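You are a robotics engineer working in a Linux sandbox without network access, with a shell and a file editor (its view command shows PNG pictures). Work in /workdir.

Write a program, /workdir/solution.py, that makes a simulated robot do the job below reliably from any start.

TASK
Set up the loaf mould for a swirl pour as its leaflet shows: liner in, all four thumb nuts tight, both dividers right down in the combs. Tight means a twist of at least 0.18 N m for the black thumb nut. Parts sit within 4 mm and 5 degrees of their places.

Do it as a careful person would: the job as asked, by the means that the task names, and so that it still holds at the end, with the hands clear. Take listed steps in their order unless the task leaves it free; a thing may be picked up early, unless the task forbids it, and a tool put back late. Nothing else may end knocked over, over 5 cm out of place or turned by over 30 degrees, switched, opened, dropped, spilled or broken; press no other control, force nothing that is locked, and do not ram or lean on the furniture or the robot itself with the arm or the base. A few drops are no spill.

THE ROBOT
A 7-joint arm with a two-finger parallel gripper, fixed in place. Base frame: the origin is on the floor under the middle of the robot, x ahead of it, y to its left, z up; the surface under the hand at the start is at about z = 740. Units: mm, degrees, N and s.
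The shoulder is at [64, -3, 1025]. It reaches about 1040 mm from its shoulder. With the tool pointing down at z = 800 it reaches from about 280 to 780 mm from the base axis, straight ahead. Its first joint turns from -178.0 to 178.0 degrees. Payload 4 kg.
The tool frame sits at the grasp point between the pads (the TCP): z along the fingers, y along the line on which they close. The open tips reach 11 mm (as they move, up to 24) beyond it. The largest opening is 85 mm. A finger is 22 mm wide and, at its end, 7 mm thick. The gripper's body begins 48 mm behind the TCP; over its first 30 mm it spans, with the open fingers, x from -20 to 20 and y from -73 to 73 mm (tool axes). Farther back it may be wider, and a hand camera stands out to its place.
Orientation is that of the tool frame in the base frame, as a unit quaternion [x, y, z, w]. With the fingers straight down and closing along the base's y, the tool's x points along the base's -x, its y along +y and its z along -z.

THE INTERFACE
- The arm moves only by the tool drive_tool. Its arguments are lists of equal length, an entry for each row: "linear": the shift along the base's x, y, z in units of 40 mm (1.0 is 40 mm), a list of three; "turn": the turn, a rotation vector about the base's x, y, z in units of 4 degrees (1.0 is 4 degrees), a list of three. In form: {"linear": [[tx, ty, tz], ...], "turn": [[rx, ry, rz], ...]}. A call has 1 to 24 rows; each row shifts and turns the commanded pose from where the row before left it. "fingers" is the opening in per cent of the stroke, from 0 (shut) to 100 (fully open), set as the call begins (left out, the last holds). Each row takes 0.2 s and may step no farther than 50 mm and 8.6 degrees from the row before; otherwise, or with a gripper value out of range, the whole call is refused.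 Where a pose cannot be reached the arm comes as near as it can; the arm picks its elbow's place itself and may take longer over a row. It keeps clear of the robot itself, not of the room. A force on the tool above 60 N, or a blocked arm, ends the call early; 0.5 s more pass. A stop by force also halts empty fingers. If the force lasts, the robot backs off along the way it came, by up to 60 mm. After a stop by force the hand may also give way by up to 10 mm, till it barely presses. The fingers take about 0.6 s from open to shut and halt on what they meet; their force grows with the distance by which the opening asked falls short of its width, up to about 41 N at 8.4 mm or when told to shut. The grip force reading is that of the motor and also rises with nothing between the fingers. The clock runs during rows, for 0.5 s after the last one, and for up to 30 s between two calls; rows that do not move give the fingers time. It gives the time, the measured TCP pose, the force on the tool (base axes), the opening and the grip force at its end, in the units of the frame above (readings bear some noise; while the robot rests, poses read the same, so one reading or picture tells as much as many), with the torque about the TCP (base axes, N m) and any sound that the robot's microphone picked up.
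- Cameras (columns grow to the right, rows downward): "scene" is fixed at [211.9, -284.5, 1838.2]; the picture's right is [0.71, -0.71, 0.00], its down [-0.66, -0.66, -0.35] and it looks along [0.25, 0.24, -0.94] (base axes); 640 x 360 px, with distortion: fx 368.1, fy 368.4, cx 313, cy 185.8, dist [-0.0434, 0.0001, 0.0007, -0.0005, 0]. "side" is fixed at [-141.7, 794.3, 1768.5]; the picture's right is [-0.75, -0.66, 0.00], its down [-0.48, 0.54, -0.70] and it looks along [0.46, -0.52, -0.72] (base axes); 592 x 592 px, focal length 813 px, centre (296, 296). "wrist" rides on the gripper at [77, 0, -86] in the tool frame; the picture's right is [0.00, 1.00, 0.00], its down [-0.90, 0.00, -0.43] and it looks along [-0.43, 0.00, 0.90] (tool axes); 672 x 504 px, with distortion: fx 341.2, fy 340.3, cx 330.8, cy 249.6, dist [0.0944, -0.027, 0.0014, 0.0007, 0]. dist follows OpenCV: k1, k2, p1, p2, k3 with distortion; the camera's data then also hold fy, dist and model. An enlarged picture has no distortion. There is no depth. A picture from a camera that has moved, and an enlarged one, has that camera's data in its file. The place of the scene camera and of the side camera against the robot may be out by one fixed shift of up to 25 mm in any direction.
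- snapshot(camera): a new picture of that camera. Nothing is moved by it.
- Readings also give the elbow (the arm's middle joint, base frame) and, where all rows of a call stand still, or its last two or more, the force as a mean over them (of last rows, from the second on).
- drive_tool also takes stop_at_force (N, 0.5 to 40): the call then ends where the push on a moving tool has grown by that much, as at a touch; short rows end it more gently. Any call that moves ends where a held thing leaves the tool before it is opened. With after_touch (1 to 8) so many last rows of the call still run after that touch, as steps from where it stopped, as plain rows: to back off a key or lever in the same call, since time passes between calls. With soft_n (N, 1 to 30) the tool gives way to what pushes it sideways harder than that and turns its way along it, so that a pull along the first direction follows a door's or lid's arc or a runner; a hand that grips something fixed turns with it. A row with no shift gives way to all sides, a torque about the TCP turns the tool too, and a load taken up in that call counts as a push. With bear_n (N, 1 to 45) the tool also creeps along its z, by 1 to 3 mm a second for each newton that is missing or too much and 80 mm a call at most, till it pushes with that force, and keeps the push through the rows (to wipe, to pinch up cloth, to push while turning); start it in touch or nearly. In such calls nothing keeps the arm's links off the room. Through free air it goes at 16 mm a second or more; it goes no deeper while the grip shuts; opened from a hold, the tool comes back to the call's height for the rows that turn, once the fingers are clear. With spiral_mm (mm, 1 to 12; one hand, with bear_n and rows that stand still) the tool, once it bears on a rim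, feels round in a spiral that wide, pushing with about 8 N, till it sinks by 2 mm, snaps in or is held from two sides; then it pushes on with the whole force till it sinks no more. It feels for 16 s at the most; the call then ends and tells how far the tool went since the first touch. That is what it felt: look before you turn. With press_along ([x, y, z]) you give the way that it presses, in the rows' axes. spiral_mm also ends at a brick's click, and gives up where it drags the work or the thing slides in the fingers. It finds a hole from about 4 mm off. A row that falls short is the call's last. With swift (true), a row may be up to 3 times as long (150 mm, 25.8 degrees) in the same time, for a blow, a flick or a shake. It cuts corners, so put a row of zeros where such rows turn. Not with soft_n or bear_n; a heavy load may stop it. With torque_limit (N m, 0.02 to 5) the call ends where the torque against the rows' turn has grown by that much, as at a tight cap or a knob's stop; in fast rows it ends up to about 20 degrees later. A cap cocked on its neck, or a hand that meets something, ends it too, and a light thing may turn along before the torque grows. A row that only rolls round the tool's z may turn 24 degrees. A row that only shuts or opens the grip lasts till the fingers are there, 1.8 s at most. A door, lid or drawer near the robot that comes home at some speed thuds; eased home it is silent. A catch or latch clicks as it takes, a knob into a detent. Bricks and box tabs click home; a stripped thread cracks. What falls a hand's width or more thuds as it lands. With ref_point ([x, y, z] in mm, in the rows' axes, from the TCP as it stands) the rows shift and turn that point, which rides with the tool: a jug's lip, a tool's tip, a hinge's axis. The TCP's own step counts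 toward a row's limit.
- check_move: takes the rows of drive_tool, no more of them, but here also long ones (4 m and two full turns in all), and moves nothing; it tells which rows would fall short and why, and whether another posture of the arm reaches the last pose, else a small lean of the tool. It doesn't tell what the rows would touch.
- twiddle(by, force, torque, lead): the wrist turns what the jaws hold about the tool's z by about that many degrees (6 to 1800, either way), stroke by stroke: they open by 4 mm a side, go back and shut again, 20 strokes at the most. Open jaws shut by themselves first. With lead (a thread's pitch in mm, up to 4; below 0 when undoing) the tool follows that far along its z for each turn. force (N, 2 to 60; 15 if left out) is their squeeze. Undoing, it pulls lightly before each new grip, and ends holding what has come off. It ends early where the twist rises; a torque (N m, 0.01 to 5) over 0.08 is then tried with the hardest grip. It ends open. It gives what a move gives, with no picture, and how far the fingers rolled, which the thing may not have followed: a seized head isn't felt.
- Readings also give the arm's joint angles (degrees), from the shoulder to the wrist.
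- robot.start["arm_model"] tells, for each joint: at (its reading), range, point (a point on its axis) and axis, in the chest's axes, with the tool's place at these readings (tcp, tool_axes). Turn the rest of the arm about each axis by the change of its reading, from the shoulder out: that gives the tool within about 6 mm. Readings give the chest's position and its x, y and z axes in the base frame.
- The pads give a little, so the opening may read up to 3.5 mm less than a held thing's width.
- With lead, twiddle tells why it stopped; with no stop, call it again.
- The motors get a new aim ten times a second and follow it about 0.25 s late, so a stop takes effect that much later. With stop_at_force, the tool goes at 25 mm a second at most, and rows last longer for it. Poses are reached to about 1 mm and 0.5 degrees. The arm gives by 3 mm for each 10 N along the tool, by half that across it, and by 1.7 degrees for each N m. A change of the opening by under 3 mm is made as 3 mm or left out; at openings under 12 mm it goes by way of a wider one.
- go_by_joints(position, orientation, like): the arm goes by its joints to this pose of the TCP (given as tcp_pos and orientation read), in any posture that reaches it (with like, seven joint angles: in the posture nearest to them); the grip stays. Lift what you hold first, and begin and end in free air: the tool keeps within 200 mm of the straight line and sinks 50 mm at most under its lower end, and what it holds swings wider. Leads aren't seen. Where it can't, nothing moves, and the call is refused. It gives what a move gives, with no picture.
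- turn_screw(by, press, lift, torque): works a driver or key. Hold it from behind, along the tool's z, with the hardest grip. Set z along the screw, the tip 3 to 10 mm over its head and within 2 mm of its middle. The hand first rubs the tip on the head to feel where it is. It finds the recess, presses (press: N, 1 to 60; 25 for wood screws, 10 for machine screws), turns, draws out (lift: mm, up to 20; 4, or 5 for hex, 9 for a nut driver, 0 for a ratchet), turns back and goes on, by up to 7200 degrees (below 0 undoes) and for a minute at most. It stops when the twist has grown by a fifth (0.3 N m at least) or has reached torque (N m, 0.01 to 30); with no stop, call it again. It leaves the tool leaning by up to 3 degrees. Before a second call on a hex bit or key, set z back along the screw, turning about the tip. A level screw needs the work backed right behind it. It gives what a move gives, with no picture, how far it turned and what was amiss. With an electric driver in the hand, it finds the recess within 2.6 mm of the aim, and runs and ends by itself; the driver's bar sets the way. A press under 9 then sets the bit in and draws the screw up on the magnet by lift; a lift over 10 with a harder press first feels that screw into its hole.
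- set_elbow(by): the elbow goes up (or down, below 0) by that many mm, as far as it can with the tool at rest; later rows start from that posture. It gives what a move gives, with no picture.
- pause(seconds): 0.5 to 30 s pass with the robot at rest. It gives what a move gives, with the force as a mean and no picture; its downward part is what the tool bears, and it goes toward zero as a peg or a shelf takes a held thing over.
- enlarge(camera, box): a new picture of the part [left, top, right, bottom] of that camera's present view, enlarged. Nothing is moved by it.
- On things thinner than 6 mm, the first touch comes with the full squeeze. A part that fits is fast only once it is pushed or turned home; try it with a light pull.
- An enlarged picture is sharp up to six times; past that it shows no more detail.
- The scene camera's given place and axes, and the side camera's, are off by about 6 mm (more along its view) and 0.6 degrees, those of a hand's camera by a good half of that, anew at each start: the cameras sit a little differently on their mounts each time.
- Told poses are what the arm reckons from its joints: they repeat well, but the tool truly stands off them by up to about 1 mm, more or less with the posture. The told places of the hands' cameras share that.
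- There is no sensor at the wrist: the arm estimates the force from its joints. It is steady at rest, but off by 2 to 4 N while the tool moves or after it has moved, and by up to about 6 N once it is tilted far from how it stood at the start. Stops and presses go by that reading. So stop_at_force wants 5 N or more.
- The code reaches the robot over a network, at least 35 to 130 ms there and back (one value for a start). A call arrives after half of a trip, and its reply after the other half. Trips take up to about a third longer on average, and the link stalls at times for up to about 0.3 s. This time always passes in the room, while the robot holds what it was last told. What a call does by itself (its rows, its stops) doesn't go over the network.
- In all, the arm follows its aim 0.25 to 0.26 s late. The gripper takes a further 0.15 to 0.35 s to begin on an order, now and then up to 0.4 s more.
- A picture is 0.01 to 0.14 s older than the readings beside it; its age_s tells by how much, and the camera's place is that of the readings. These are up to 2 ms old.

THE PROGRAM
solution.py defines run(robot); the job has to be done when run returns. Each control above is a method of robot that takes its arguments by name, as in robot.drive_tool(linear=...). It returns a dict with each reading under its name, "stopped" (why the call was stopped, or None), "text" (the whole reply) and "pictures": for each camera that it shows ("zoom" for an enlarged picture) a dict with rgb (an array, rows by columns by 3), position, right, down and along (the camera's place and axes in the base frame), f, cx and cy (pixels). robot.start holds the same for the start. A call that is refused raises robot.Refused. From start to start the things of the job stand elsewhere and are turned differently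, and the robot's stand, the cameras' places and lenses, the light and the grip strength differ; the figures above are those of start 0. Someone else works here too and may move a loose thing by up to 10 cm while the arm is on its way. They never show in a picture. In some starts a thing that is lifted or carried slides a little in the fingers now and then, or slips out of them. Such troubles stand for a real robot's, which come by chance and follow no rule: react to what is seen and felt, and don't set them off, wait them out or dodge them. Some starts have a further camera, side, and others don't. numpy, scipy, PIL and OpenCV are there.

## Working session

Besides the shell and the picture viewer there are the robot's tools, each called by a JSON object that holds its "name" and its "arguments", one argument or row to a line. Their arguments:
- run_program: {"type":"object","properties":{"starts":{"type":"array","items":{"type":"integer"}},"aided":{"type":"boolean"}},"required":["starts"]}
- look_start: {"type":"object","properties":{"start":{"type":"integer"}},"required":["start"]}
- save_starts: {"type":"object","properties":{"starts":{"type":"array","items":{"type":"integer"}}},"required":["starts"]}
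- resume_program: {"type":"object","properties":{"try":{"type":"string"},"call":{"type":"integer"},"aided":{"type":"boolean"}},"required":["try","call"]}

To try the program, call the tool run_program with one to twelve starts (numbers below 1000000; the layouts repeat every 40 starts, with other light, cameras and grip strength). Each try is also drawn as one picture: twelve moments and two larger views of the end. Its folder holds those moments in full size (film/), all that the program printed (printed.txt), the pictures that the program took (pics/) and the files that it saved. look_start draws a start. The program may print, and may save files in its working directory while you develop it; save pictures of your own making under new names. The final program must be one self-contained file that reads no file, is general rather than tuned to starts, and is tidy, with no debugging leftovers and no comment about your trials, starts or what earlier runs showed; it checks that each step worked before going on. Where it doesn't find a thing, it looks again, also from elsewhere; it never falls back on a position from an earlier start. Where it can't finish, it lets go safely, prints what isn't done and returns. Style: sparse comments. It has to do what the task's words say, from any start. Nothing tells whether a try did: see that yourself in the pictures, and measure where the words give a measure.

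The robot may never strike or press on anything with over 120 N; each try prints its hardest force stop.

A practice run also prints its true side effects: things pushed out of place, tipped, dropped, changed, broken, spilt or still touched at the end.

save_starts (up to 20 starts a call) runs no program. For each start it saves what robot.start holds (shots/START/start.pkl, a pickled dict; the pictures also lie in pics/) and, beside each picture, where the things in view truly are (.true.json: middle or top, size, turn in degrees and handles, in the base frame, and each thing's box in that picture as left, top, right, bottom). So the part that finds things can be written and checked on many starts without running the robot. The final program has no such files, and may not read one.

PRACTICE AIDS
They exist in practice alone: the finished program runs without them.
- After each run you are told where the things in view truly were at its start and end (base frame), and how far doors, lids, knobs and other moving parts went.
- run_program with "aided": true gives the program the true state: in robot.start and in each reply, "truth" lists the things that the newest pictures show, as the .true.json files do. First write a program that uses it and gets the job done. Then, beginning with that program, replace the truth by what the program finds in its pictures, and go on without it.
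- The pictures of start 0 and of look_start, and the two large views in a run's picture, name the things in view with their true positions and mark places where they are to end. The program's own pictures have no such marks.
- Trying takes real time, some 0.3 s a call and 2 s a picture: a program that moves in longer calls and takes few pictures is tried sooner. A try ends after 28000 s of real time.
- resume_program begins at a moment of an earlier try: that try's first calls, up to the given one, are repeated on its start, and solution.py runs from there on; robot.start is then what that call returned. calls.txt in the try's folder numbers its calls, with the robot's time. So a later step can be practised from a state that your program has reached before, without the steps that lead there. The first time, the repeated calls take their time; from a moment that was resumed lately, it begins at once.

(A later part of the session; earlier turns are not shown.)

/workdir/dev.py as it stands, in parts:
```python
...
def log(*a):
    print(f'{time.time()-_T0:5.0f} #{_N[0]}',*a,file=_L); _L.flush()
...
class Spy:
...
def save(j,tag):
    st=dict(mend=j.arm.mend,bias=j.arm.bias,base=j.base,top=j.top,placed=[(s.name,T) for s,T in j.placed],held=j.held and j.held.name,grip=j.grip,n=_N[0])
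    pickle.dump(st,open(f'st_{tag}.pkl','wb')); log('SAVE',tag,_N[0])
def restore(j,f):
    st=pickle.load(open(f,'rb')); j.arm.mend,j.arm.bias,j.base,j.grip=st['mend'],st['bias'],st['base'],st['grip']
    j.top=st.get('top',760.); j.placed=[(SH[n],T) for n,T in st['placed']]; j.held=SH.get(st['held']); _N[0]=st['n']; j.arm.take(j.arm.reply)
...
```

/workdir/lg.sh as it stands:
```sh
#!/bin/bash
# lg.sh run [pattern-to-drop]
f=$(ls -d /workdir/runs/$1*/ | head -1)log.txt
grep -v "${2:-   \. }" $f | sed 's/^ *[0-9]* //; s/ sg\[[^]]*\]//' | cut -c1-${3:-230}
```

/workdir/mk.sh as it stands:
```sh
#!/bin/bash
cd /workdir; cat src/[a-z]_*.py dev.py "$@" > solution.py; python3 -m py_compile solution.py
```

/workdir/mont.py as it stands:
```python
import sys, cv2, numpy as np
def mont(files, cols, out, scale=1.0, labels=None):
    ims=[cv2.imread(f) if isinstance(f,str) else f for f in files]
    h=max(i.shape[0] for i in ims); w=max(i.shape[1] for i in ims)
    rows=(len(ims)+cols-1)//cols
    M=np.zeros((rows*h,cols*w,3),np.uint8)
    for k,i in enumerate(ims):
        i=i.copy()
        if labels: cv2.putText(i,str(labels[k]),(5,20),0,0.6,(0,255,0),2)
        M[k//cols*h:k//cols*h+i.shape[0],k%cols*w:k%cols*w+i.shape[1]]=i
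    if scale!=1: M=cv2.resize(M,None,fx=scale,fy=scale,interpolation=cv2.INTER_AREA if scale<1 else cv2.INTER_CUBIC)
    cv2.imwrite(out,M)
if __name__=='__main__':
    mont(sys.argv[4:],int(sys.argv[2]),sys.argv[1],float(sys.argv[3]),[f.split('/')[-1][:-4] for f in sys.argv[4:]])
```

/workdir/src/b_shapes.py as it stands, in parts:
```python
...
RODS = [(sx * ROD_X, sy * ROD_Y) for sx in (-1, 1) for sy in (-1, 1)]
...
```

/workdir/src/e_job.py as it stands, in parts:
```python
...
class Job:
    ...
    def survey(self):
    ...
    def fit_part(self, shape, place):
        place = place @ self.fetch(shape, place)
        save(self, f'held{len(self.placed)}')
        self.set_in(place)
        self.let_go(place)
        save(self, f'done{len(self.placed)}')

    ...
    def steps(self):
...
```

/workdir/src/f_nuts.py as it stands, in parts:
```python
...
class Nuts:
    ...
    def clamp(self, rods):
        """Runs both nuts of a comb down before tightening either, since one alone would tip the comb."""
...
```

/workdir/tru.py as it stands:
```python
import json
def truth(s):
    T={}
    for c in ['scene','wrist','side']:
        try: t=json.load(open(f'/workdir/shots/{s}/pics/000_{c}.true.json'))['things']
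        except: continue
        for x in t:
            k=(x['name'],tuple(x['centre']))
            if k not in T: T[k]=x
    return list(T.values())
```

```bash
cd /workdir && python3 - <<'E'
from tru import truth
import numpy as np
Z={'comb':758,'liner':787,'long':789,'short':785,'divider':801}
for s in range(40):
    T=truth(s); L=[t for t in T if 'liner' in t['name']][0]
    out=[]
    for t in T:
        for k,z in Z.items():
            if k in t['name']:
                d=(t['yaw']-L['yaw']+180)%360-180
                if abs(t['centre'][2]-z)>1 or t['tilt']>4 or (k=='comb' and abs(d)>5): out.append((k,t['centre'],t['yaw'],t['tilt']))
    if out: print(s,L['centre'][:2],out)
E
python3 mont.py v/a.png 2 1.2 shots/22/pics/000_scene.png shots/23/pics/000_scene.png
```

```text
6 [507.0, -381.0] [('comb', [632.0, -485.0, 758.0], 88.0, 0)]
16 [445.0, -379.0] [('comb', [563.0, -468.0, 758.0], 99.0, 0)]
17 [630.0, -381.0] [('comb', [413.0, -432.0, 758.0], -79.0, 0), ('comb', [616.0, -480.0, 758.0], -91.0, 0)]
18 [484.0, -332.0] [('comb', [596.0, -434.0, 758.0], 97.0, 0)]
22 [541.0, -365.0] [('comb', [675.0, -542.0, 758.0], 179.0, 0)]
23 [513.0, -422.0] [('comb', [423.0, -517.0, 758.0], 70.0, 0)]
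27 [546.0, -326.0] [('comb', [662.0, -407.0, 758.0], -96.0, 0)]
30 [503.0, -310.0] [('comb', [347.0, -423.0, 758.0], -88.0, 0), ('comb', [513.0, -417.0, 758.0], -88.0, 0)]
34 [483.0, -379.0] [('comb', [425.0, -474.0, 758.0], 104.0, 0), ('comb', [607.0, -492.0, 758.0], -91.0, 0)]
35 [570.0, -230.0] [('comb', [403.0, -305.0, 758.0], -177.0, 0)]
```

View /workdir/v/a.png

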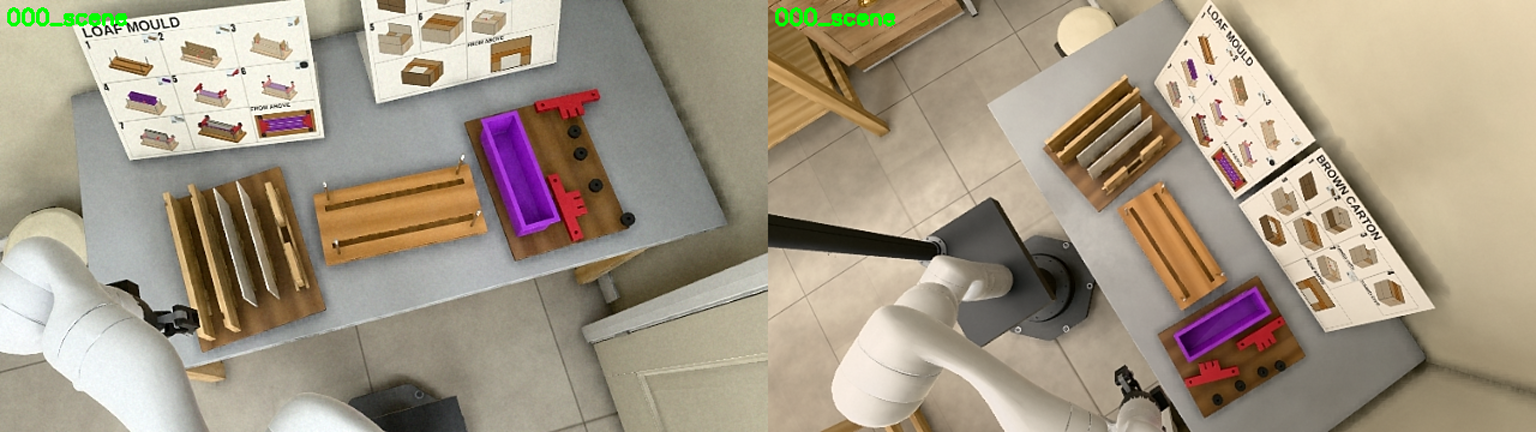

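```bash
cd /workdir && cat > e14.py <<'E'
def run(robot):
    robot=Spy(robot); j=Job(robot); a=j.arm; n=Nuts(j)
    if os.path.exists('/workdir/resume.pkl'): restore(j,'/workdir/resume.pkl')
    else: j.survey(); save(j,'done0')
    try:
        for k,(shape,place) in enumerate(j.steps()):
            if k==7:
                for end in (-1,1): n.clamp([r for r in RODS if r[0]*end>0])
                save(j,'nuts')
            if k>=len(j.placed): j.fit_part(shape,place)
    except Trouble as e: log('TROUBLE',e); print(e)
E
./mk.sh e14.py
```

```text
(no output)
```

{"name": "run_program", "arguments": {
  "starts": [0,3,16,21,25,29],
  "aided": true
}}

```text
start 0: the program ran to its end; ended at 625 s after 344 calls; force stops 0; side effects: none; picture: runs/026_start0/film.png
truly, at the start (base frame, mm): grooved mould base middle [476.0, -32.0, 798.0], turned -95.0 degrees; purple mould liner middle [452.0, -275.0, 787.0], turned -90.0 degrees; long mould wall middle [419.0, 380.0, 789.0], turned 1.0 degrees; short mould wall middle [356.0, 186.0, 785.0], turned -89.0 degrees; red comb clamp middle [369.0, -373.0, 758.0], turned -90.0 degrees; swirl divider middle [420.0, 284.0, 801.0], turned 1.0 degrees; long mould wall middle [419.0, 330.0, 789.0], turned 1.0 degrees; short mould wall middle [486.0, 188.0, 785.0], turned -89.0 degrees; red comb clamp middle [535.0, -373.0, 758.0], turned -90.0 degrees; swirl divider middle [420.0, 239.0, 801.0], turned 1.0 degrees; black thumb nut middle [364.0, -438.0, 758.0], turned -76.0 degrees; black thumb nut middle [417.0, -447.0, 758.0], turned 0.0 degrees; black thumb nut middle [499.0, -483.0, 752.0], turned 162.0 degrees; black thumb nut middle [558.0, -487.0, 750.0], turned -63.0 degrees;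 slotted parts board middle [420.0, 282.0, 753.0], turned -89.0 degrees
truly, at the end (base frame, mm): grooved mould base middle [511.0, -37.0, 798.0], turned -83.0 degrees; purple mould liner middle [510.0, -37.0, 796.0], turned 7.0 degrees; long mould wall middle [472.0, -42.0, 790.0], turned -83.0 degrees; short mould wall middle [526.0, -160.0, 794.0], turned -83.0 degrees; red comb clamp middle [497.0, 82.0, 836.0], turned -83.0 degrees; swirl divider middle [422.0, 281.0, 801.0], turned 1.0 degrees; long mould wall middle [551.0, -32.0, 790.0], turned 97.0 degrees; short mould wall middle [497.0, 86.0, 794.0], turned -83.0 degrees; red comb clamp middle [526.0, -156.0, 836.0], turned 97.0 degrees; swirl divider middle [422.0, 239.0, 801.0], turned 1.0 degrees; black thumb nut middle [364.0, -438.0, 758.0], turned -76.0 degrees; black thumb nut middle [470.0, -179.0, 854.0], turned -122.0 degrees; black thumb nut middle [499.0, -483.0, 752.0], turned 162.0 degrees; black thumb nut middle [585.0, -165.0, 854.0], turned -55.0 degrees; fittings board middle [452.0, -350.0, 745.0], turned -90.0 degrees; carton leaflet middle [791.0, -250.0, 873.0], turned -90.0 degrees
a thumb nut is not on its rod

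start 3: the program ran to its end; ended at 616 s after 343 calls; force stops 0; side effects: none; picture: runs/026_start3/film.png
truly, at the start (base frame, mm): grooved mould base middle [453.0, -121.0, 798.0], turned -99.0 degrees; purple mould liner middle [443.0, -369.0, 787.0], turned -88.0 degrees; long mould wall middle [516.0, 304.0, 789.0], turned -5.0 degrees; short mould wall middle [436.0, 117.0, 785.0], turned -95.0 degrees; red comb clamp middle [364.0, -470.0, 758.0], turned -88.0 degrees; swirl divider middle [508.0, 208.0, 801.0], turned -5.0 degrees; long mould wall middle [512.0, 254.0, 789.0], turned -5.0 degrees; short mould wall middle [565.0, 106.0, 785.0], turned -95.0 degrees; red comb clamp middle [530.0, -463.0, 758.0], turned -88.0 degrees; swirl divider middle [505.0, 163.0, 801.0], turned -5.0 degrees; black thumb nut middle [354.0, -567.0, 758.0], turned 14.0 degrees; black thumb nut middle [437.0, -562.0, 758.0], turned -128.0 degrees; black thumb nut middle [500.0, -578.0, 749.0], turned -147.0 degrees; black thumb nut middle [593.0, -537.0, 758.0], turned 114.0 degrees; loaf mould leaflet middle [791.0, 90.0, 873.0], turned -90.0 degrees; slotted parts board middle [508.0, 206.0, 753.0], turned -95.0 degrees
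truly, at the end (base frame, mm): grooved mould base middle [492.0, -127.0, 798.0], turned -84.0 degrees; purple mould liner middle [493.0, -128.0, 796.0], turned -175.0 degrees; long mould wall middle [453.0, -131.0, 790.0], turned -84.0 degrees; short mould wall middle [481.0, -4.0, 794.0], turned -84.0 degrees; red comb clamp middle [504.0, -247.0, 836.0], turned 96.0 degrees; swirl divider middle [510.0, 205.0, 801.0], turned -4.0 degrees; long mould wall middle [531.0, -123.0, 790.0], turned 95.0 degrees; short mould wall middle [567.0, 109.0, 785.0], turned -94.0 degrees; red comb clamp middle [480.0, -7.0, 836.0], turned -84.0 degrees; swirl divider middle [506.0, 164.0, 801.0], turned -4.0 degrees; black thumb nut middle [448.0, -268.0, 854.0], turned -88.0 degrees; black thumb nut middle [437.0, -562.0, 758.0], turned -128.0 degrees; black thumb nut middle [501.0, -577.0, 749.0], turned -150.0 degrees; black thumb nut middle [563.0, -256.0, 854.0], turned -82.0 degrees; fittings board middle [446.0, -444.0, 745.0], turned -88.0 degrees; carton leaflet middle [791.0, -350.0, 873.0], turned -90.0 degrees
a thumb nut is not on its rod

start 16: the program ran to its end; ended at 744 s after 394 calls; force stops 0; side effects: none; picture: runs/026_start16/film.png
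truly, at the start (base frame, mm): grooved mould base middle [470.0, -135.0, 798.0], turned -94.0 degrees; purple mould liner middle [445.0, -379.0, 787.0], turned -87.0 degrees; long mould wall middle [495.0, 289.0, 789.0], turned 5.0 degrees; short mould wall middle [448.0, 91.0, 785.0], turned -85.0 degrees; red comb clamp middle [368.0, -481.0, 758.0], turned -87.0 degrees; swirl divider middle [504.0, 193.0, 801.0], turned 5.0 degrees; long mould wall middle [500.0, 239.0, 789.0], turned 5.0 degrees; short mould wall middle [577.0, 103.0, 785.0], turned -85.0 degrees; red comb clamp middle [563.0, -468.0, 758.0], turned 99.0 degrees; swirl divider middle [508.0, 148.0, 801.0], turned 5.0 degrees; black thumb nut middle [347.0, -597.0, 753.0], turned -1.0 degrees; black thumb nut middle [422.0, -577.0, 758.0], turned -49.0 degrees; black thumb nut middle [518.0, -585.0, 750.0], turned 66.0 degrees; black thumb nut middle [565.0, -582.0, 750.0], turned -8.0 degrees; slotted parts board middle [504.0, 191.0, 753.0], turned -85.0 degrees
truly, at the end (base frame, mm): grooved mould base middle [489.0, -158.0, 798.0], turned -84.0 degrees; purple mould liner middle [489.0, -159.0, 796.0], turned -175.0 degrees; long mould wall middle [449.0, -162.0, 790.0], turned -85.0 degrees; short mould wall middle [500.0, -282.0, 794.0], turned -84.0 degrees; red comb clamp middle [500.0, -278.0, 836.0], turned 95.0 degrees; swirl divider middle [504.0, 193.0, 801.0], turned 5.0 degrees; long mould wall middle [528.0, -154.0, 790.0], turned 95.0 degrees; short mould wall middle [478.0, -35.0, 794.0], turned -85.0 degrees; red comb clamp middle [478.0, -37.0, 836.0], turned -85.0 degrees; swirl divider middle [508.0, 148.0, 801.0], turned 5.0 degrees; black thumb nut middle [560.0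, -287.0, 854.0], turned 93.0 degrees; black thumb nut middle [422.0, -577.0, 758.0], turned -49.0 degrees; black thumb nut middle [518.0, -585.0, 750.0], turned 66.0 degrees; black thumb nut middle [444.0, -299.0, 853.0], turned 118.0 degrees; fittings board middle [450.0, -454.0, 745.0], turned -87.0 degrees; carton leaflet middle [791.0, -350.0, 873.0], turned -90.0 degrees
a thumb nut is not on its rod

start 21: the program ran to its end; ended at 716 s after 396 calls; force stops 0; side effects: none; picture: runs/026_start21/film.png
truly, at the start (base frame, mm): grooved mould base middle [457.0, -34.0, 798.0], turned -87.0 degrees; purple mould liner middle [461.0, -278.0, 787.0], turned -87.0 degrees; long mould wall middle [515.0, 402.0, 789.0], turned -7.0 degrees; short mould wall middle [427.0, 218.0, 785.0], turned -97.0 degrees; red comb clamp middle [384.0, -379.0, 758.0], turned -87.0 degrees; swirl divider middle [503.0, 307.0, 801.0], turned -7.0 degrees; long mould wall middle [509.0, 352.0, 789.0], turned -7.0 degrees; short mould wall middle [556.0, 203.0, 785.0], turned -97.0 degrees; red comb clamp middle [549.0, -371.0, 758.0], turned -87.0 degrees; swirl divider middle [498.0, 262.0, 801.0], turned -7.0 degrees; black thumb nut middle [383.0, -513.0, 747.0], turned 29.0 degrees; black thumb nut middle [443.0, -477.0, 758.0], turned -158.0 degrees; black thumb nut middle [509.0, -437.0, 758.0], turned -87.0 degrees; black thumb nut middle [591.0, -493.0, 753.0], turned 1.0 degrees; slotted parts board middle [503.0, 305.0, 753.0], turned -97.0 degrees; loaf mould leaflet middle [791.0, 190.0, 873.0], turned -90.0 degrees
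truly, at the end (base frame, mm): grooved mould base middle [471.0, -2.0, 798.0], turned -85.0 degrees; purple mould liner middle [472.0, -3.0, 796.0], turned -175.0 degrees; long mould wall middle [431.0, -6.0, 790.0], turned -85.0 degrees; short mould wall middle [481.0, -126.0, 794.0], turned -86.0 degrees; red comb clamp middle [481.0, -123.0, 836.0], turned 95.0 degrees; swirl divider middle [504.0, 308.0, 801.0], turned -7.0 degrees; long mould wall middle [510.0, 1.0, 790.0], turned 95.0 degrees; short mould wall middle [461.0, 120.0, 794.0], turned -85.0 degrees; red comb clamp middle [461.0, 118.0, 836.0], turned -85.0 degrees; swirl divider middle [498.0, 262.0, 801.0], turned -7.0 degrees; black thumb nut middle [407.0, -348.0, 758.0], turned 176.0 degrees; black thumb nut middle [424.0, -142.0, 854.0], turned -6.0 degrees; black thumb nut middle [539.0, -133.0, 854.0], turned 72.0 degrees; black thumb nut middle [591.0, -493.0, 753.0], turned 1.0 degrees; fittings board middle [465.0, -353.0, 745.0], turned -87.0 degrees; carton leaflet middle [791.0, -250.0, 873.0], turned -90.0 degrees
a thumb nut is not on its rod

start 25: the program ran to its end; ended at 366 s after 251 calls; force stops 0; side effects: none; picture: runs/026_start25/film.png
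truly, at the start (base frame, mm): grooved mould base middle [511.0, -121.0, 798.0], turned -90.0 degrees; purple mould liner middle [522.0, -363.0, 787.0], turned -91.0 degrees; long mould wall middle [508.0, 302.0, 789.0], turned -2.0 degrees; short mould wall middle [436.0, 111.0, 785.0], turned -92.0 degrees; red comb clamp middle [438.0, -459.0, 758.0], turned -91.0 degrees; swirl divider middle [504.0, 205.0, 801.0], turned -2.0 degrees; long mould wall middle [506.0, 252.0, 789.0], turned -2.0 degrees; short mould wall middle [566.0, 107.0, 785.0], turned -92.0 degrees; red comb clamp middle [604.0, -461.0, 758.0], turned -91.0 degrees; swirl divider middle [503.0, 160.0, 801.0], turned -2.0 degrees; black thumb nut middle [408.0, -601.0, 747.0], turned 20.0 degrees; black thumb nut middle [459.0, -538.0, 758.0], turned -16.0 degrees; black thumb nut middle [526.0, -540.0, 758.0], turned -175.0 degrees; black thumb nut middle [632.0, -575.0, 749.0], turned -76.0 degrees; fittings board middle [521.0, -438.0, 745.0], turned -91.0 degrees
truly, at the end (base frame, mm): grooved mould base middle [512.0, -121.0, 798.0], turned -90.0 degrees; purple mould liner middle [512.0, -123.0, 796.0], turned 180.0 degrees; long mould wall middle [472.0, -122.0, 790.0], turned -90.0 degrees; short mould wall middle [513.0, -246.0, 794.0], turned -89.0 degrees; red comb clamp middle [513.0, -243.0, 836.0], turned 91.0 degrees; swirl divider middle [504.0, 200.0, 801.0], turned -2.0 degrees; long mould wall middle [552.0, -121.0, 791.0], turned 90.0 degrees; short mould wall middle [511.0, 2.0, 794.0], turned -89.0 degrees; red comb clamp middle [607.0, -465.0, 758.0], turned -90.0 degrees; swirl divider middle [503.0, 160.0, 801.0], turned -2.0 degrees; black thumb nut middle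 [408.0, -601.0, 747.0], turned 20.0 degrees; black thumb nut middle [459.0, -538.0, 758.0], turned -16.0 degrees; black thumb nut middle [526.0, -540.0, 758.0], turned -175.0 degrees; black thumb nut middle [632.0, -575.0, 749.0], turned -76.0 degrees; slotted parts board middle [504.0, 204.0, 753.0], turned -92.0 degrees; loaf mould leaflet middle [791.0, 133.0, 873.0], turned -87.0 degrees
the comb does not go in

start 29: the program ran to its end; ended at 165 s after 112 calls; force stops 0; side effects: lm side0 is still touched; picture: runs/026_start29/film.png
truly, at the start (base frame, mm): grooved mould base middle [554.0, -81.0, 798.0], turned -90.0 degrees; purple mould liner middle [549.0, -326.0, 787.0], turned -93.0 degrees; long mould wall middle [565.0, 353.0, 789.0], turned -7.0 degrees; short mould wall middle [477.0, 169.0, 785.0], turned -97.0 degrees; red comb clamp middle [462.0, -419.0, 758.0], turned -93.0 degrees; swirl divider middle [553.0, 258.0, 801.0], turned -7.0 degrees; long mould wall middle [559.0, 304.0, 789.0], turned -7.0 degrees; short mould wall middle [606.0, 154.0, 785.0], turned -97.0 degrees; red comb clamp middle [628.0, -427.0, 758.0], turned -93.0 degrees; swirl divider middle [548.0, 213.0, 801.0], turned -7.0 degrees; black thumb nut middle [402.0, -517.0, 758.0], turned -71.0 degrees; black thumb nut middle [551.0, -535.0, 752.0], turned 53.0 degrees; black thumb nut middle [609.0, -507.0, 758.0], turned -174.0 degrees; black thumb nut middle [686.0, -503.0, 758.0], turned 143.0 degrees; slotted parts board middle [553.0, 256.0, 753.0], turned -97.0 degrees
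truly, at the end (base frame, mm): grooved mould base middle [554.0, -81.0, 798.0], turned -90.0 degrees; purple mould liner middle [549.0, -326.0, 787.0], turned -93.0 degrees; long mould wall middle [515.0, -80.0, 809.0], turned -90.0 degrees; short mould wall middle [477.0, 169.0, 785.0], turned -97.0 degrees; red comb clamp middle [462.0, -419.0, 758.0], turned -93.0 degrees; swirl divider middle [553.0, 258.0, 801.0], turned -7.0 degrees; long mould wall middle [593.0, -80.0, 790.0], turned 90.0 degrees; short mould wall middle [606.0, 154.0, 785.0], turned -97.0 degrees; red comb clamp middle [628.0, -427.0, 758.0], turned -93.0 degrees; swirl divider middle [548.0, 213.0, 801.0], turned -7.0 degrees; black thumb nut middle [402.0, -517.0, 758.0], turned -71.0 degrees; black thumb nut middle [551.0, -535.0, 752.0], turned 53.0 degrees; black thumb nut middle [609.0, -507.0, 758.0], turned -174.0 degrees; black thumb nut middle [686.0, -503.0, 758.0], turned 143.0 degrees; fittings board middle [546.0, -401.0, 745.0], turned -93.0 degrees; slotted parts board middle [553.0, 256.0, 753.0], turned -97.0 degrees
the long wall does not go in
```

```bash
cd /workdir; ./lg.sh 026_start0 NOTHING 250 | sed -n '/SAVE done7/,$p' | grep -v "go_by" | head -70
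```

```text
#215 SAVE done7 215
#227 board [452.47 -350.56 751.91 y0.02 t0.09] sh1.00/1.00/359
#227 spots [ 560. -486.  757.] [ 418. -450.  757.] [ 504. -484.  757.] [ 368. -442.  757.] [-0.87 -0.55 -0.52 -0.48 -0.26]
#233 nut [560.92 -490.59 757.14 y-60.07 t32.27] sh0.93/0.92/106
#233 plan [45.  52.5  1.   7. ] 1.5 slant 32 [-58.  63.   0.  62. -40.  52.  58.]
#235    . drive 3 [  -0.12    0.78 -109.87] {} t 349.7 p 537.1 -497.0 799.2 F -0.8 0.5 0.6 M -0.04 -0.13 0.02 g 85.2 0.0 j -61 60 -3 64 -36 53 57
#236    . drive 1 [0 0 0] {'fingers': 57.64705882352941} t 351.1 p 537.8 -497.3 800.2 F -0.9 0.8 1.1 M -0.26 -0.03 0.0 g 49.2 0.0 j -61 60 -3 64 -36 53 57
#238 hover [ 0.04 -0.15  0.25][-0.07  0.19 -0.22] [560.89 -490.80 757.34 y-60.27 t32.47] sh1.00/1.00/46
#239    . drive 1 [  7.19   1.29 -12.51] {'fingers': 43.529411764705884} t 353.9 p 545.5 -495.9 788.2 F 1.3 -0.6 2.2 M 0.0 0.26 0.11 g 37.2 0.0 j -60 61 -3 63 -37 52 57
#240    . drive 1 [  7.18   1.75 -13.14] {'stop_at_force': 10} t 355.3 p 552.6 -493.7 775.1 F -0.8 0.3 2.0 M -0.02 -0.07 0.11 g 37.2 0.1 j -60 63 -3 62 -37 51 57
#241    . drive 1 [0 0 0] {'fingers': 0.0} t 356.5 p 552.2 -494.1 775.0 F -1.0 0.2 2.5 M -0.07 0.0 0.0 g 28.0 40.7 j -60 63 -3 62 -37 51 57
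#242    . drive 4 [ 0.  0. 30.] {} t 357.9 p 552.7 -494.7 805.3 F 0.0 1.1 0.6 M 0.03 -0.16 -0.1 g 28.0 41.2 j -59 60 -2 62 -36 53 55
#244 held [-0.17  0.07  0.75][-0.05  0.96 -0.3 ] [561.05 -491.29 787.26 y-60.42 t33.21] sh1.00/1.00/36
#244 lay slant 52 tilt 1 [ -22.05   70.61    0.     57.82   32.22   94.77 -148.23]
#245    . drive 4 [  0.     0.   145.69] {} t 361.0 p 552.1 -494.0 950.7 F -1.5 1.0 1.1 M -0.12 0.0 -0.11 g 28.0 40.8 j -58 51 0 54 -33 69 44
#245 REFUSED it found no way there; nothing moved
#246    . drive 23 [-126.82  168.74   -0.61] {} t 366.3 p 425.2 -326.5 950.1 F 1.7 2.3 -3.8 M -0.45 0.57 0.26 g 28.0 40.4 j 3 76 87 56 -24 106 -96
#247    . drive 4 [   0.08    1.24 -157.4 ] {} t 367.7 p 426.0 -325.8 792.4 F 0.3 1.0 -1.6 M -0.18 0.25 0.02 g 28.0 41.3 j 4 89 82 60 -34 97 -104
#248    . drive 3 [ -0.72   0.54 -11.7 ] {'stop_at_force': 10} t 369.1 p 425.0 -324.7 781.1 F -0.6 1.0 -3.5 M -0.3 0.29 0.03 g 28.0 40.9 j 4 90 81 60 -35 96 -105
#249    . drive 1 [0 0 0] {'fingers': 43.529411764705884} t 370.4 p 425.6 -324.8 780.8 F 0.3 1.3 -3.9 M -0.28 0.53 0.06 g 36.8 0.0 j 4 90 81 60 -35 96 -105
#250    . drive 3 [18.55  6.76 15.33] {} t 371.6 p 443.1 -318.1 796.8 F 0.3 0.9 -3.9 M -0.45 0.31 0.15 g 36.8 0.1 j 3 89 81 55 -34 100 -106
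#251    . drive 4 [  0.     0.   153.29] {} t 373.1 p 443.5 -318.2 950.0 F 0.5 0.0 -3.4 M -0.16 0.33 -0.07 g 36.8 0.1 j 2 76 86 52 -25 109 -98
#253    . drive 1 [  0.1    0.15 -32.57] {} t 379.0 p 457.4 -234.6 917.8 F 0.2 0.8 0.1 M -0.2 0.01 0.05 g 36.8 0.0 j -25 16 2 121 20 19 -34
#258 nut [412.10 -330.53 766.65 y3.58 t0.17] sh0.99/0.98/92
#258 plan [315.   0.   5.   0.] 1.5 slant 0 [-43.  43.   0.  99.   0.  39.   2.]
#260    . drive 3 [ -0.72   0.54 -99.96] {} t 392.0 p 411.5 -329.8 809.8 F 0.1 1.0 0.1 M -0.29 0.08 0.03 g 36.8 0.1 j -43 40 1 98 -1 43 3
#261    . drive 1 [0 0 0] {'fingers': 57.64705882352941} t 393.1 p 411.1 -329.6 810.7 F 0.4 0.4 0.1 M -0.16 0.1 0.03 g 48.8 0.0 j -43 39 1 98 -1 43 3
#263 hover [ 0.13 -0.19  0.29][0.12 0.05 0.33] [412.23 -330.70 766.93 y3.92 t0.10] sh1.00/1.00/52
#264    . drive 1 [  0.86  -0.33 -15.27] {'fingers': 43.529411764705884} t 395.8 p 412.1 -330.4 795.2 F -0.2 1.9 0.3 M -0.24 -0.05 0.06 g 36.8 0.2 j -43 41 1 98 -1 41 2
#265    . drive 1 [ -0.15   0.52 -14.87] {'stop_at_force': 10} t 397.0 p 412.3 -329.2 779.7 F -0.9 1.5 -0.3 M -0.14 -0.25 0.0 g 36.8 0.1 j -42 43 1 99 -1 39 2
#266    . drive 1 [0 0 0] {'fingers': 0.0} t 398.3 p 412.3 -329.1 779.7 F -0.9 1.6 0.0 M -0.16 -0.27 0.03 g 26.8 40.9 j -42 43 1 99 -1 39 2
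#267    . drive 4 [ 0.  0. 30.] {} t 399.7 p 412.4 -329.8 810.2 F -0.4 0.8 -1.3 M -0.17 -0.12 -0.04 g 26.8 41.1 j -42 39 1 98 -1 43 2
#269 held [0.53 0.88 0.09][0.21 0.13 0.98] [412.43 -330.03 796.82 y4.55 t0.22] sh1.00/1.00/36
#270    . drive 3 [  0.     0.   100.34] {} t 402.5 p 412.0 -329.7 910.1 F 0.2 1.3 -0.8 M -0.18 -0.05 -0.07 g 26.8 41.0 j -42 31 2 91 -1 58 2
#272    . drive 1 [ 0.02  0.25 -8.96] {} t 405.3 p 520.7 -172.2 900.3 F -0.3 1.1 -0.6 M -0.26 -0.02 -0.07 g 26.8 41.3 j -21 32 0 91 0 57 -1
#274 held [-0.19  0.17 -0.35][0.09 0.   0.57] [521.17 -172.95 887.61 y25.14 t0.29] sh1.00/1.00/36
#275   mould [ 0.1   0.21 -0.57][0.02 0.01 0.08] 0.72/233
#275 REL [-0.2  -0.82 29.31][-0.17 -0.21  0.57]
#276    . drive 1 [ -0.1    0.82 -10.31] {} t 407.9 p 521.2 -171.6 890.4 F 0.3 0.5 -0.3 M -0.08 -0.07 -0.07 g 26.8 40.9 j -20 33 0 91 0 56 -2
#278 held [ 0.07 -0.04  0.11][-0.03 -0.18 -0.35] [521.29 -171.96 877.48 y24.29 t0.24] sh1.00/1.00/36
#279   mould [0.1  0.05 0.04][-0.    0.01  0.05] 0.66/214
#279 REL [ 0.17 -0.07 19.23][ 0.1   0.24 -0.33]
#280    . drive 1 [-0.24 -0.01 -2.23] {} t 410.4 p 521.0 -171.4 888.6 F -0.8 0.3 -0.4 M -0.05 0.01 -0.11 g 26.8 40.9 j -21 33 0 92 0 55 -2
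#281    . drive 8 [ -0.14  -0.11 -14.33] {'stop_at_force': 6} t 412.9 p 520.4 -171.9 877.6 F -1.4 -0.1 0.3 M -0.1 -0.27 -0.01 g 26.4 40.8 j -21 34 0 92 0 54 -2 stopped in row 8: the force on the tool changed by as much a
#281 height 6.3332916790896405
#283 held [ 0.26 -0.26  0.2 ][ 0.21 -0.24  2.42] [521.21 -172.26 864.69 y27.15 t0.43] sh1.00/1.00/36
#284    . drive 1 [0 0 0] {'fingers': 43.529411764705884} t 415.5 p 520.4 -172.0 877.6 F -1.5 0.0 0.2 M -0.12 -0.29 -0.02 g 37.2 0.0 j -21 34 0 92 0 54 -1
#285    . drive 3 [ 0.01  0.05 25.  ] {} t 416.7 p 520.3 -171.8 902.4 F -0.1 0.5 -1.2 M -0.1 -0.05 -0.17 g 37.2 0.0 j -21 32 0 90 0 58 -1
#285 SAVE nut-135_-58 285
#286    . drive 1 [0.   0.   7.63] {} t 417.6 p 520.3 -171.7 909.8 F -0.2 0.3 -2.1 M -0.04 -0.11 -0.07 g 37.2 0.0 j -21 32 0 89 0 59 -1
#288    . drive 1 [-0.48  0.46 -7.35] {} t 421.5 p 520.7 -171.2 903.1 F 0.0 1.0 0.4 M -0.18 0.05 0.15 g 37.2 0.1 j -22 32 -1 90 0 58 45
#290   mould [ 0.35 -0.12  0.3 ][-0.   -0.   -0.04] 0.68/201
#291 on rod (-135.0, -58.0) [ 0.21 -0.63  6.12] [521.35 -172.30 864.66 y-1.52 t0.33] sh0.98/0.99/50
#292    . drive 2 [  0.4   -0.2  -26.07] {'stop_at_force': 12} t 424.8 p 520.7 -171.5 876.6 F 1.0 0.8 0.1 M -0.2 -0.05 0.16 g 37.2 0.1 j -19 34 2 92 -1 54 36
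#293    . twidd 0  {'by': 1800.0, 'force': 15, 'torque': 0.1, 'lead': 1.0} t 489.8 p 520.2 -172.3 875.1 F 0.2 0.4 0.0 M -0.08 0.07 -0.01 g 40.0 0.0 j 13 46 59 93 -43 67 -169 fingers rolled: 960.0 strokes: 6
#293 turned 1985.6024505595444 0.1 960.0 6 None
#294    . drive 1 [ 0.  0. 25.] {} t 490.7 p 520.1 -171.7 900.5 F -0.2 -0.5 0.7 M 0.03 -0.14 -0.16 g 40.0 0.1 j 14 44 60 91 -41 70 -171
#295    . drive 1 [0.  0.  9.8] {} t 491.5 p 520.6 -171.1 909.2 F 0.5 1.1 -0.1 M -0.25 -0.04 -0.06 g 40.0 0.1 j 14 44 62 91 -41 71 -171
#301 nut [417.28 -447.20 766.92 y29.32 t0.24] sh0.99/0.98/92
#301 plan [285.   0.   5.   0.] 1.5 slant 0 [-51.  51.   0.  78.   0.  51.   6.]
#303    . drive 3 [ -0.32   0.48 -99.61] {} t 511.5 p 417.2 -447.1 810.5 F -0.3 0.4 -0.3 M -0.02 0.0 0.09 g 40.0 0.1 j -50 49 2 77 -2 54 7
#304    . drive 1 [0 0 0] {'fingers': 57.64705882352941} t 512.7 p 416.7 -446.9 810.2 F -0.5 0.0 -0.5 M 0.03 -0.07 0.06 g 48.8 0.0 j -50 48 2 77 -1 54 7
#306 hover [ 0.34 -0.49 -0.03][0.17 0.02 0.67] [417.82 -447.45 766.89 y29.99 t0.08] sh0.98/0.97/52
#307    . drive 1 [  0.39   0.03 -14.56] {'fingers': 43.529411764705884} t 515.4 p 417.4 -446.1 795.8 F -0.6 -0.6 -0.6 M 0.13 -0.08 0.07 g 36.8 0.0 j -51 50 2 78 -2 52 7
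#308    . drive 1 [ -0.28  -0.83 -15.16] {'stop_at_force': 10} t 516.7 p 417.0 -447.6 780.5 F 0.7 0.2 -2.0 M -0.12 0.08 -0.04 g 36.8 0.0 j -51 51 2 78 -2 51 7
#309    . drive 1 [0 0 0] {'fingers': 0.0} t 517.9 p 417.1 -447.5 780.6 F 0.8 0.9 -1.7 M -0.15 0.12 -0.02 g 28.0 40.7 j -50 51 2 78 -2 50 7
#310    . drive 4 [ 0.  0. 30.] {} t 519.3 p 416.8 -447.2 810.7 F 0.6 1.6 -2.0 M -0.21 -0.01 -0.05 g 28.0 40.9 j -50 48 2 77 -2 54 7
#312 held [-0.3   0.01 -0.11][0.4  0.21 0.44] [416.87 -447.24 796.70 y29.80 t0.35] sh1.00/1.00/38
#313    . drive 3 [ 0.    0.   99.66] {} t 522.0 p 416.7 -447.3 910.5 F 0.1 1.1 -1.6 M -0.2 0.06 0.1 g 28.0 40.3 j -51 42 1 70 0 68 6
#315    . drive 1 [-0.17  0.24 -9.11] {} t 525.4 p 406.3 -160.4 901.4 F 0.3 0.5 -0.5 M 0.01 -0.14 0.04 g 28.0 41.2 j -26 20 -1 112 0 48 4
```

```bash
cd /workdir && ./lg.sh 026_start0 NOTHING 250 | sed -n '/SAVE nut-135_58/,$p' | cut -c1-220; for s in 3 16 21; do echo == $s;  ./lg.sh 026_start$s NOTHING 250 | sed -n '/SAVE done7/,$p' | grep "twidd\|mould\|on rod\|REFUS\|plan\|lay\|height\|TROU" | cut -c1-200; done
```

```text
#328 SAVE nut-135_58 328
#329    . drive 1 [0.   0.   6.57] {} t 537.8 p 404.7 -160.3 910.4 F -0.1 1.2 -1.1 M -0.22 0.0 -0.13 g 36.8 0.0 j -25 19 0 111 0 49 3
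#330    . go_by 0  {} t 540.7 p 405.1 -161.1 909.9 F 0.1 1.0 -0.8 M -0.08 0.04 0.07 g 36.8 0.1 j -26 19 -1 111 0 50 45
#331    . drive 1 [-0.07  0.38 -7.55] {} t 541.6 p 404.9 -160.4 902.2 F 0.1 1.2 -0.9 M -0.07 -0.01 -0.09 g 36.8 0.1 j -26 20 -1 111 0 48 44
#333   mould [ 0.55  0.4  -0.33][ 0.01 -0.02 -0.03] 0.83/208
#334 on rod (-135.0, 58.0) [ 0.25 -0.7   6.49] [404.99 -161.21 864.55 y-4.71 t0.31] sh0.96/0.98/52
#335    . drive 2 [ -0.16  -0.17 -25.79] {'stop_at_force': 12} t 545.0 p 405.1 -161.0 876.1 F 0.4 0.4 -0.7 M -0.13 -0.02 0.14 g 36.8 0.1 j -25 23 1 113 -1 44 37
#336    . twidd 0  {'by': 1800.0, 'force': 15, 'torque': 0.1, 'lead': 1.0} t 609.5 p 403.7 -160.9 876.0 F 0.3 0.8 -0.6 M -0.04 0.01 0.01 g 40.8 0.2 j 23 41 76 116 -47 62 -175 fingers rolled: 980.0 strokes: 6
#336 turned 2118.833825728392 0.1 980.0 6 None
#337    . drive 1 [ 0.  0. 25.] {} t 610.3 p 404.3 -160.6 901.6 F 0.4 0.1 -0.6 M 0.08 -0.05 -0.12 g 40.8 0.0 j 26 41 82 114 -46 67 -175
#337 SAVE down-135 337
#338    . drive 1 [0.  0.  8.4] {} t 611.1 p 403.9 -160.1 908.8 F -0.2 1.0 -0.1 M -0.27 0.04 -0.11 g 40.8 0.1 j 27 42 84 113 -46 69 -175
#339    . go_by 0  {} t 622.9 p 519.8 -172.0 910.0 F -0.2 1.3 -0.8 M -0.28 -0.16 -0.14 g 40.8 0.0 j -20 32 1 89 0 59 46
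#340    . drive 1 [ -0.07   0.77 -13.3 ] {} t 623.8 p 520.5 -171.4 896.5 F -1.4 1.1 -0.1 M -0.12 -0.26 -0.01 g 40.8 0.0 j -20 33 1 90 -1 57 46
#342   mould [-0.34 -0.13  0.1 ][ 0.04  0.   -0.09] 0.06/184
#343 on rod (-135.0, -58.0) [-0.02  0.03 -2.74] [520.10 -172.35 855.46 y11.06 t0.20] sh0.25/0.26/52
#343 TROUBLE a thumb nut is not on its rod
== 3
#241 plan [45. 30.  1.  4.] 1.5 slant 19 [-61.  70.   0.  39. -20.  66.  26.]
#258 plan [315.  15.   5.   0.] 1.5 slant 15 [-45.  65.   0.  48.   2.  52.  -7.]
#275   mould [ 0.28 -0.07 -0.39][ 0.01 -0.    0.  ] 0.54/150
#279   mould [ 0.18 -1.57  0.12][-0.01 -0.   -0.76] 0.49/135
#281 height 5.903039610224397
#290   mould [-0.27  1.57  0.05][0.03 0.01 0.77] 0.69/164
#291 on rod (-135.0, -58.0) [ 0.01 -0.58  6.38] [490.49 -263.51 863.98 y-14.42 t0.27] sh0.96/0.98/50
#293    . twidd 0  {'by': 1800.0, 'force': 15, 'torque': 0.1, 'lead': 1.0} t 481.6 p 489.8 -264.6 873.3 F 0.1 0.6 -0.1 M -0.04 0.1 -0.04 g 42.2 0.1 j 1 46 58 91 -43 66 -163 fingers rolled: 950.0 strok
#301 plan [285.   0.   5.   0.] 1.5 slant 0 [-63.  59.   0.  59.   0.  62.   2.]
#318   mould [-0.58  0.28  0.2 ][ 0.02 -0.02 -0.05] 0.90/258
#322   mould [ 0.34 -0.3   0.02][-0.01  0.01  0.01] 0.85/250
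#324 height 6.058414562770736
#333   mould [ 0.42  0.43 -0.31][-0.    0.   -0.11] 0.86/211
#334 on rod (-135.0, 58.0) [-0.05 -0.41  6.34] [375.01 -245.65 863.87 y-16.10 t0.19] sh0.96/0.96/52
#336    . twidd 0  {'by': 1800.0, 'force': 15, 'torque': 0.1, 'lead': 1.0} t 600.1 p 374.9 -246.4 874.5 F 0.2 0.2 -0.2 M -0.04 0.16 0.05 g 42.2 0.0 j 9 43 74 111 -47 64 -176 fingers rolled: 980.0 stro
#342   mould [ 0.61 -0.45  0.14][-0.03  0.01 -0.22] 0.08/156
#343 on rod (-135.0, -58.0) [0.04 0.18 2.02] [489.70 -262.23 859.68 y8.69 t0.17] sh0.28/0.33/50
#343 TROUBLE a thumb nut is not on its rod
== 16
#259 plan [15.  82.5  5.   0. ] 1.5 slant 11 [-70.  68.   0.  43. -11.  74. -17.]
#270 lay slant 65 tilt 18 [ -30.25   79.73    0.     49.01   45.19  100.8  -142.37]
#284 plan [285.   0.   5.   0.] 1.5 slant 0 [-56.  46.   0.  90.   0.  44.   7.]
#301   mould [ 0.43 -0.   -0.74][-0.03  0.02  0.07] 0.66/235
#305   mould [-0.06 -0.03  0.09][ 0.   -0.01  0.06] 0.67/220
#307 height 6.847069698337748
#316   mould [0.07 0.18 0.22][ 0.02  0.   -0.05] 0.65/165
#317 on rod (-135.0, -58.0) [ 0.26 -0.58  6.53] [517.70 -274.35 864.83 y0.84 t0.31] sh0.98/0.96/52
#319    . twidd 0  {'by': 1800.0, 'force': 15, 'torque': 0.1, 'lead': 1.0} t 560.4 p 517.5 -274.4 873.7 F 1.5 0.4 0.1 M -0.02 0.08 -0.14 g 41.5 0.0 j -2 48 55 85 -42 69 -161 fingers rolled: 960.0 stro
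#327 plan [345.   37.5   1.    7. ] 1.5 slant 14 [-46.  75.   0.  26.   9.  68. -41.]
#338 lay slant 38 tilt 0 [-78.13  51.68   0.    92.87 -48.65  53.39 134.34]
#352 plan [315.   0.   5.   0.] 1.5 slant 0 [-56.  46.   0.  91.   0.  43.   9.]
#369   mould [-0.19 -0.61 -0.24][ 0.    0.03 -0.1 ] 0.79/298
#373   mould [ 0.04 -0.08  0.  ][-0.01 -0.01  0.03] 0.78/260
#375 height 6.4778784310120585
#384   mould [-0.02  0.66  0.25][ 0.02 -0.04 -0.03] 0.78/210
#385 on rod (-135.0, 58.0) [ 0.   -0.33  6.88] [401.59 -265.36 865.18 y-5.24 t0.21] sh0.96/0.96/52
#387    . twidd 0  {'by': 1800.0, 'force': 15, 'torque': 0.1, 'lead': 1.0} t 728.4 p 401.9 -265.1 875.2 F 2.4 -0.2 -0.2 M -0.03 0.28 -0.09 g 40.9 0.0 j 4 43 68 105 -45 64 -169 fingers rolled: 980.0 st
#393   mould [-0.61  0.4  -0.11][-0.02  0.02 -0.93] 0.09/153
#394 on rod (-135.0, -58.0) [ 0.01 -0.    1.3 ] [514.51 -275.34 859.51 y-0.31 t0.28] sh0.17/0.16/52
#394 TROUBLE a thumb nut is not on its rod
== 21
#268 plan [ 15.  157.5   1.   -4. ] 1.5 slant 22 [-51.  73.   0.  35.  13.  90.  34.]
#279 lay slant 65 tilt 93 [-75.71  68.58   0.    82.73 -56.14  79.51 153.91]
#311 plan [315.   0.   5.   0.] 1.5 slant 0 [-44.  57.   0.  64.  -0.  59.   3.]
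#328   mould [ 0.2   0.29 -0.26][ 0.    0.02 -0.11] 0.73/241
#332   mould [-0.16  0.09 -0.25][-0.   -0.01  0.01] 0.72/208
#334 height 6.778925271244347
#343   mould [-0.18 -0.48  0.34][ 0.  -0.   0.3] 0.55/165
#344 on rod (-135.0, -58.0) [-0.28 -0.32  7.52] [521.93 -165.73 865.01 y3.79 t0.14] sh0.94/0.94/52
#346    . twidd 0  {'by': 1800.0, 'force': 15, 'torque': 0.1, 'lead': 1.0} t 580.9 p 522.0 -166.5 874.1 F 1.1 0.5 2.2 M 0.01 0.07 -0.01 g 41.2 0.0 j 14 46 59 93 -42 66 -166 fingers rolled: 960.0 strok
#354 plan [315.   0.   5.   0.] 1.5 slant 0 [-51.  56.   0.  67.  -0.  57.  -1.]
#371   mould [ 0.15 -0.56 -0.04][-0.05 -0.01 -0.55] 0.75/262
#375   mould [-0.18  0.68  0.21][ 0.04 -0.02  0.27] 0.66/249
#377 height 6.72011439186754
#386   mould [ 0.38 -0.12 -0.31][-0.02 -0.   -0.37] 0.69/214
#387 on rod (-135.0, 58.0) [ 0.14 -0.63  6.81] [404.89 -171.05 864.13 y1.95 t0.25] sh0.98/0.99/52
#389    . twidd 0  {'by': 1800.0, 'force': 15, 'torque': 0.1, 'lead': 1.0} t 700.2 p 405.4 -171.4 873.5 F 2.2 -0.9 1.0 M 0.19 0.3 -0.04 g 42.0 0.1 j 23 45 80 114 -50 66 -176 fingers rolled: 990.0 stro
#395   mould [-0.01  0.33  0.33][-0.    0.04  0.2 ] 0.03/156
#396 on rod (-135.0, -58.0) [ 0.1  -0.03 -0.15] [520.89 -165.61 857.58 y6.85 t0.26] sh0.35/0.33/52
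#396 TROUBLE a thumb nut is not on its rod
```

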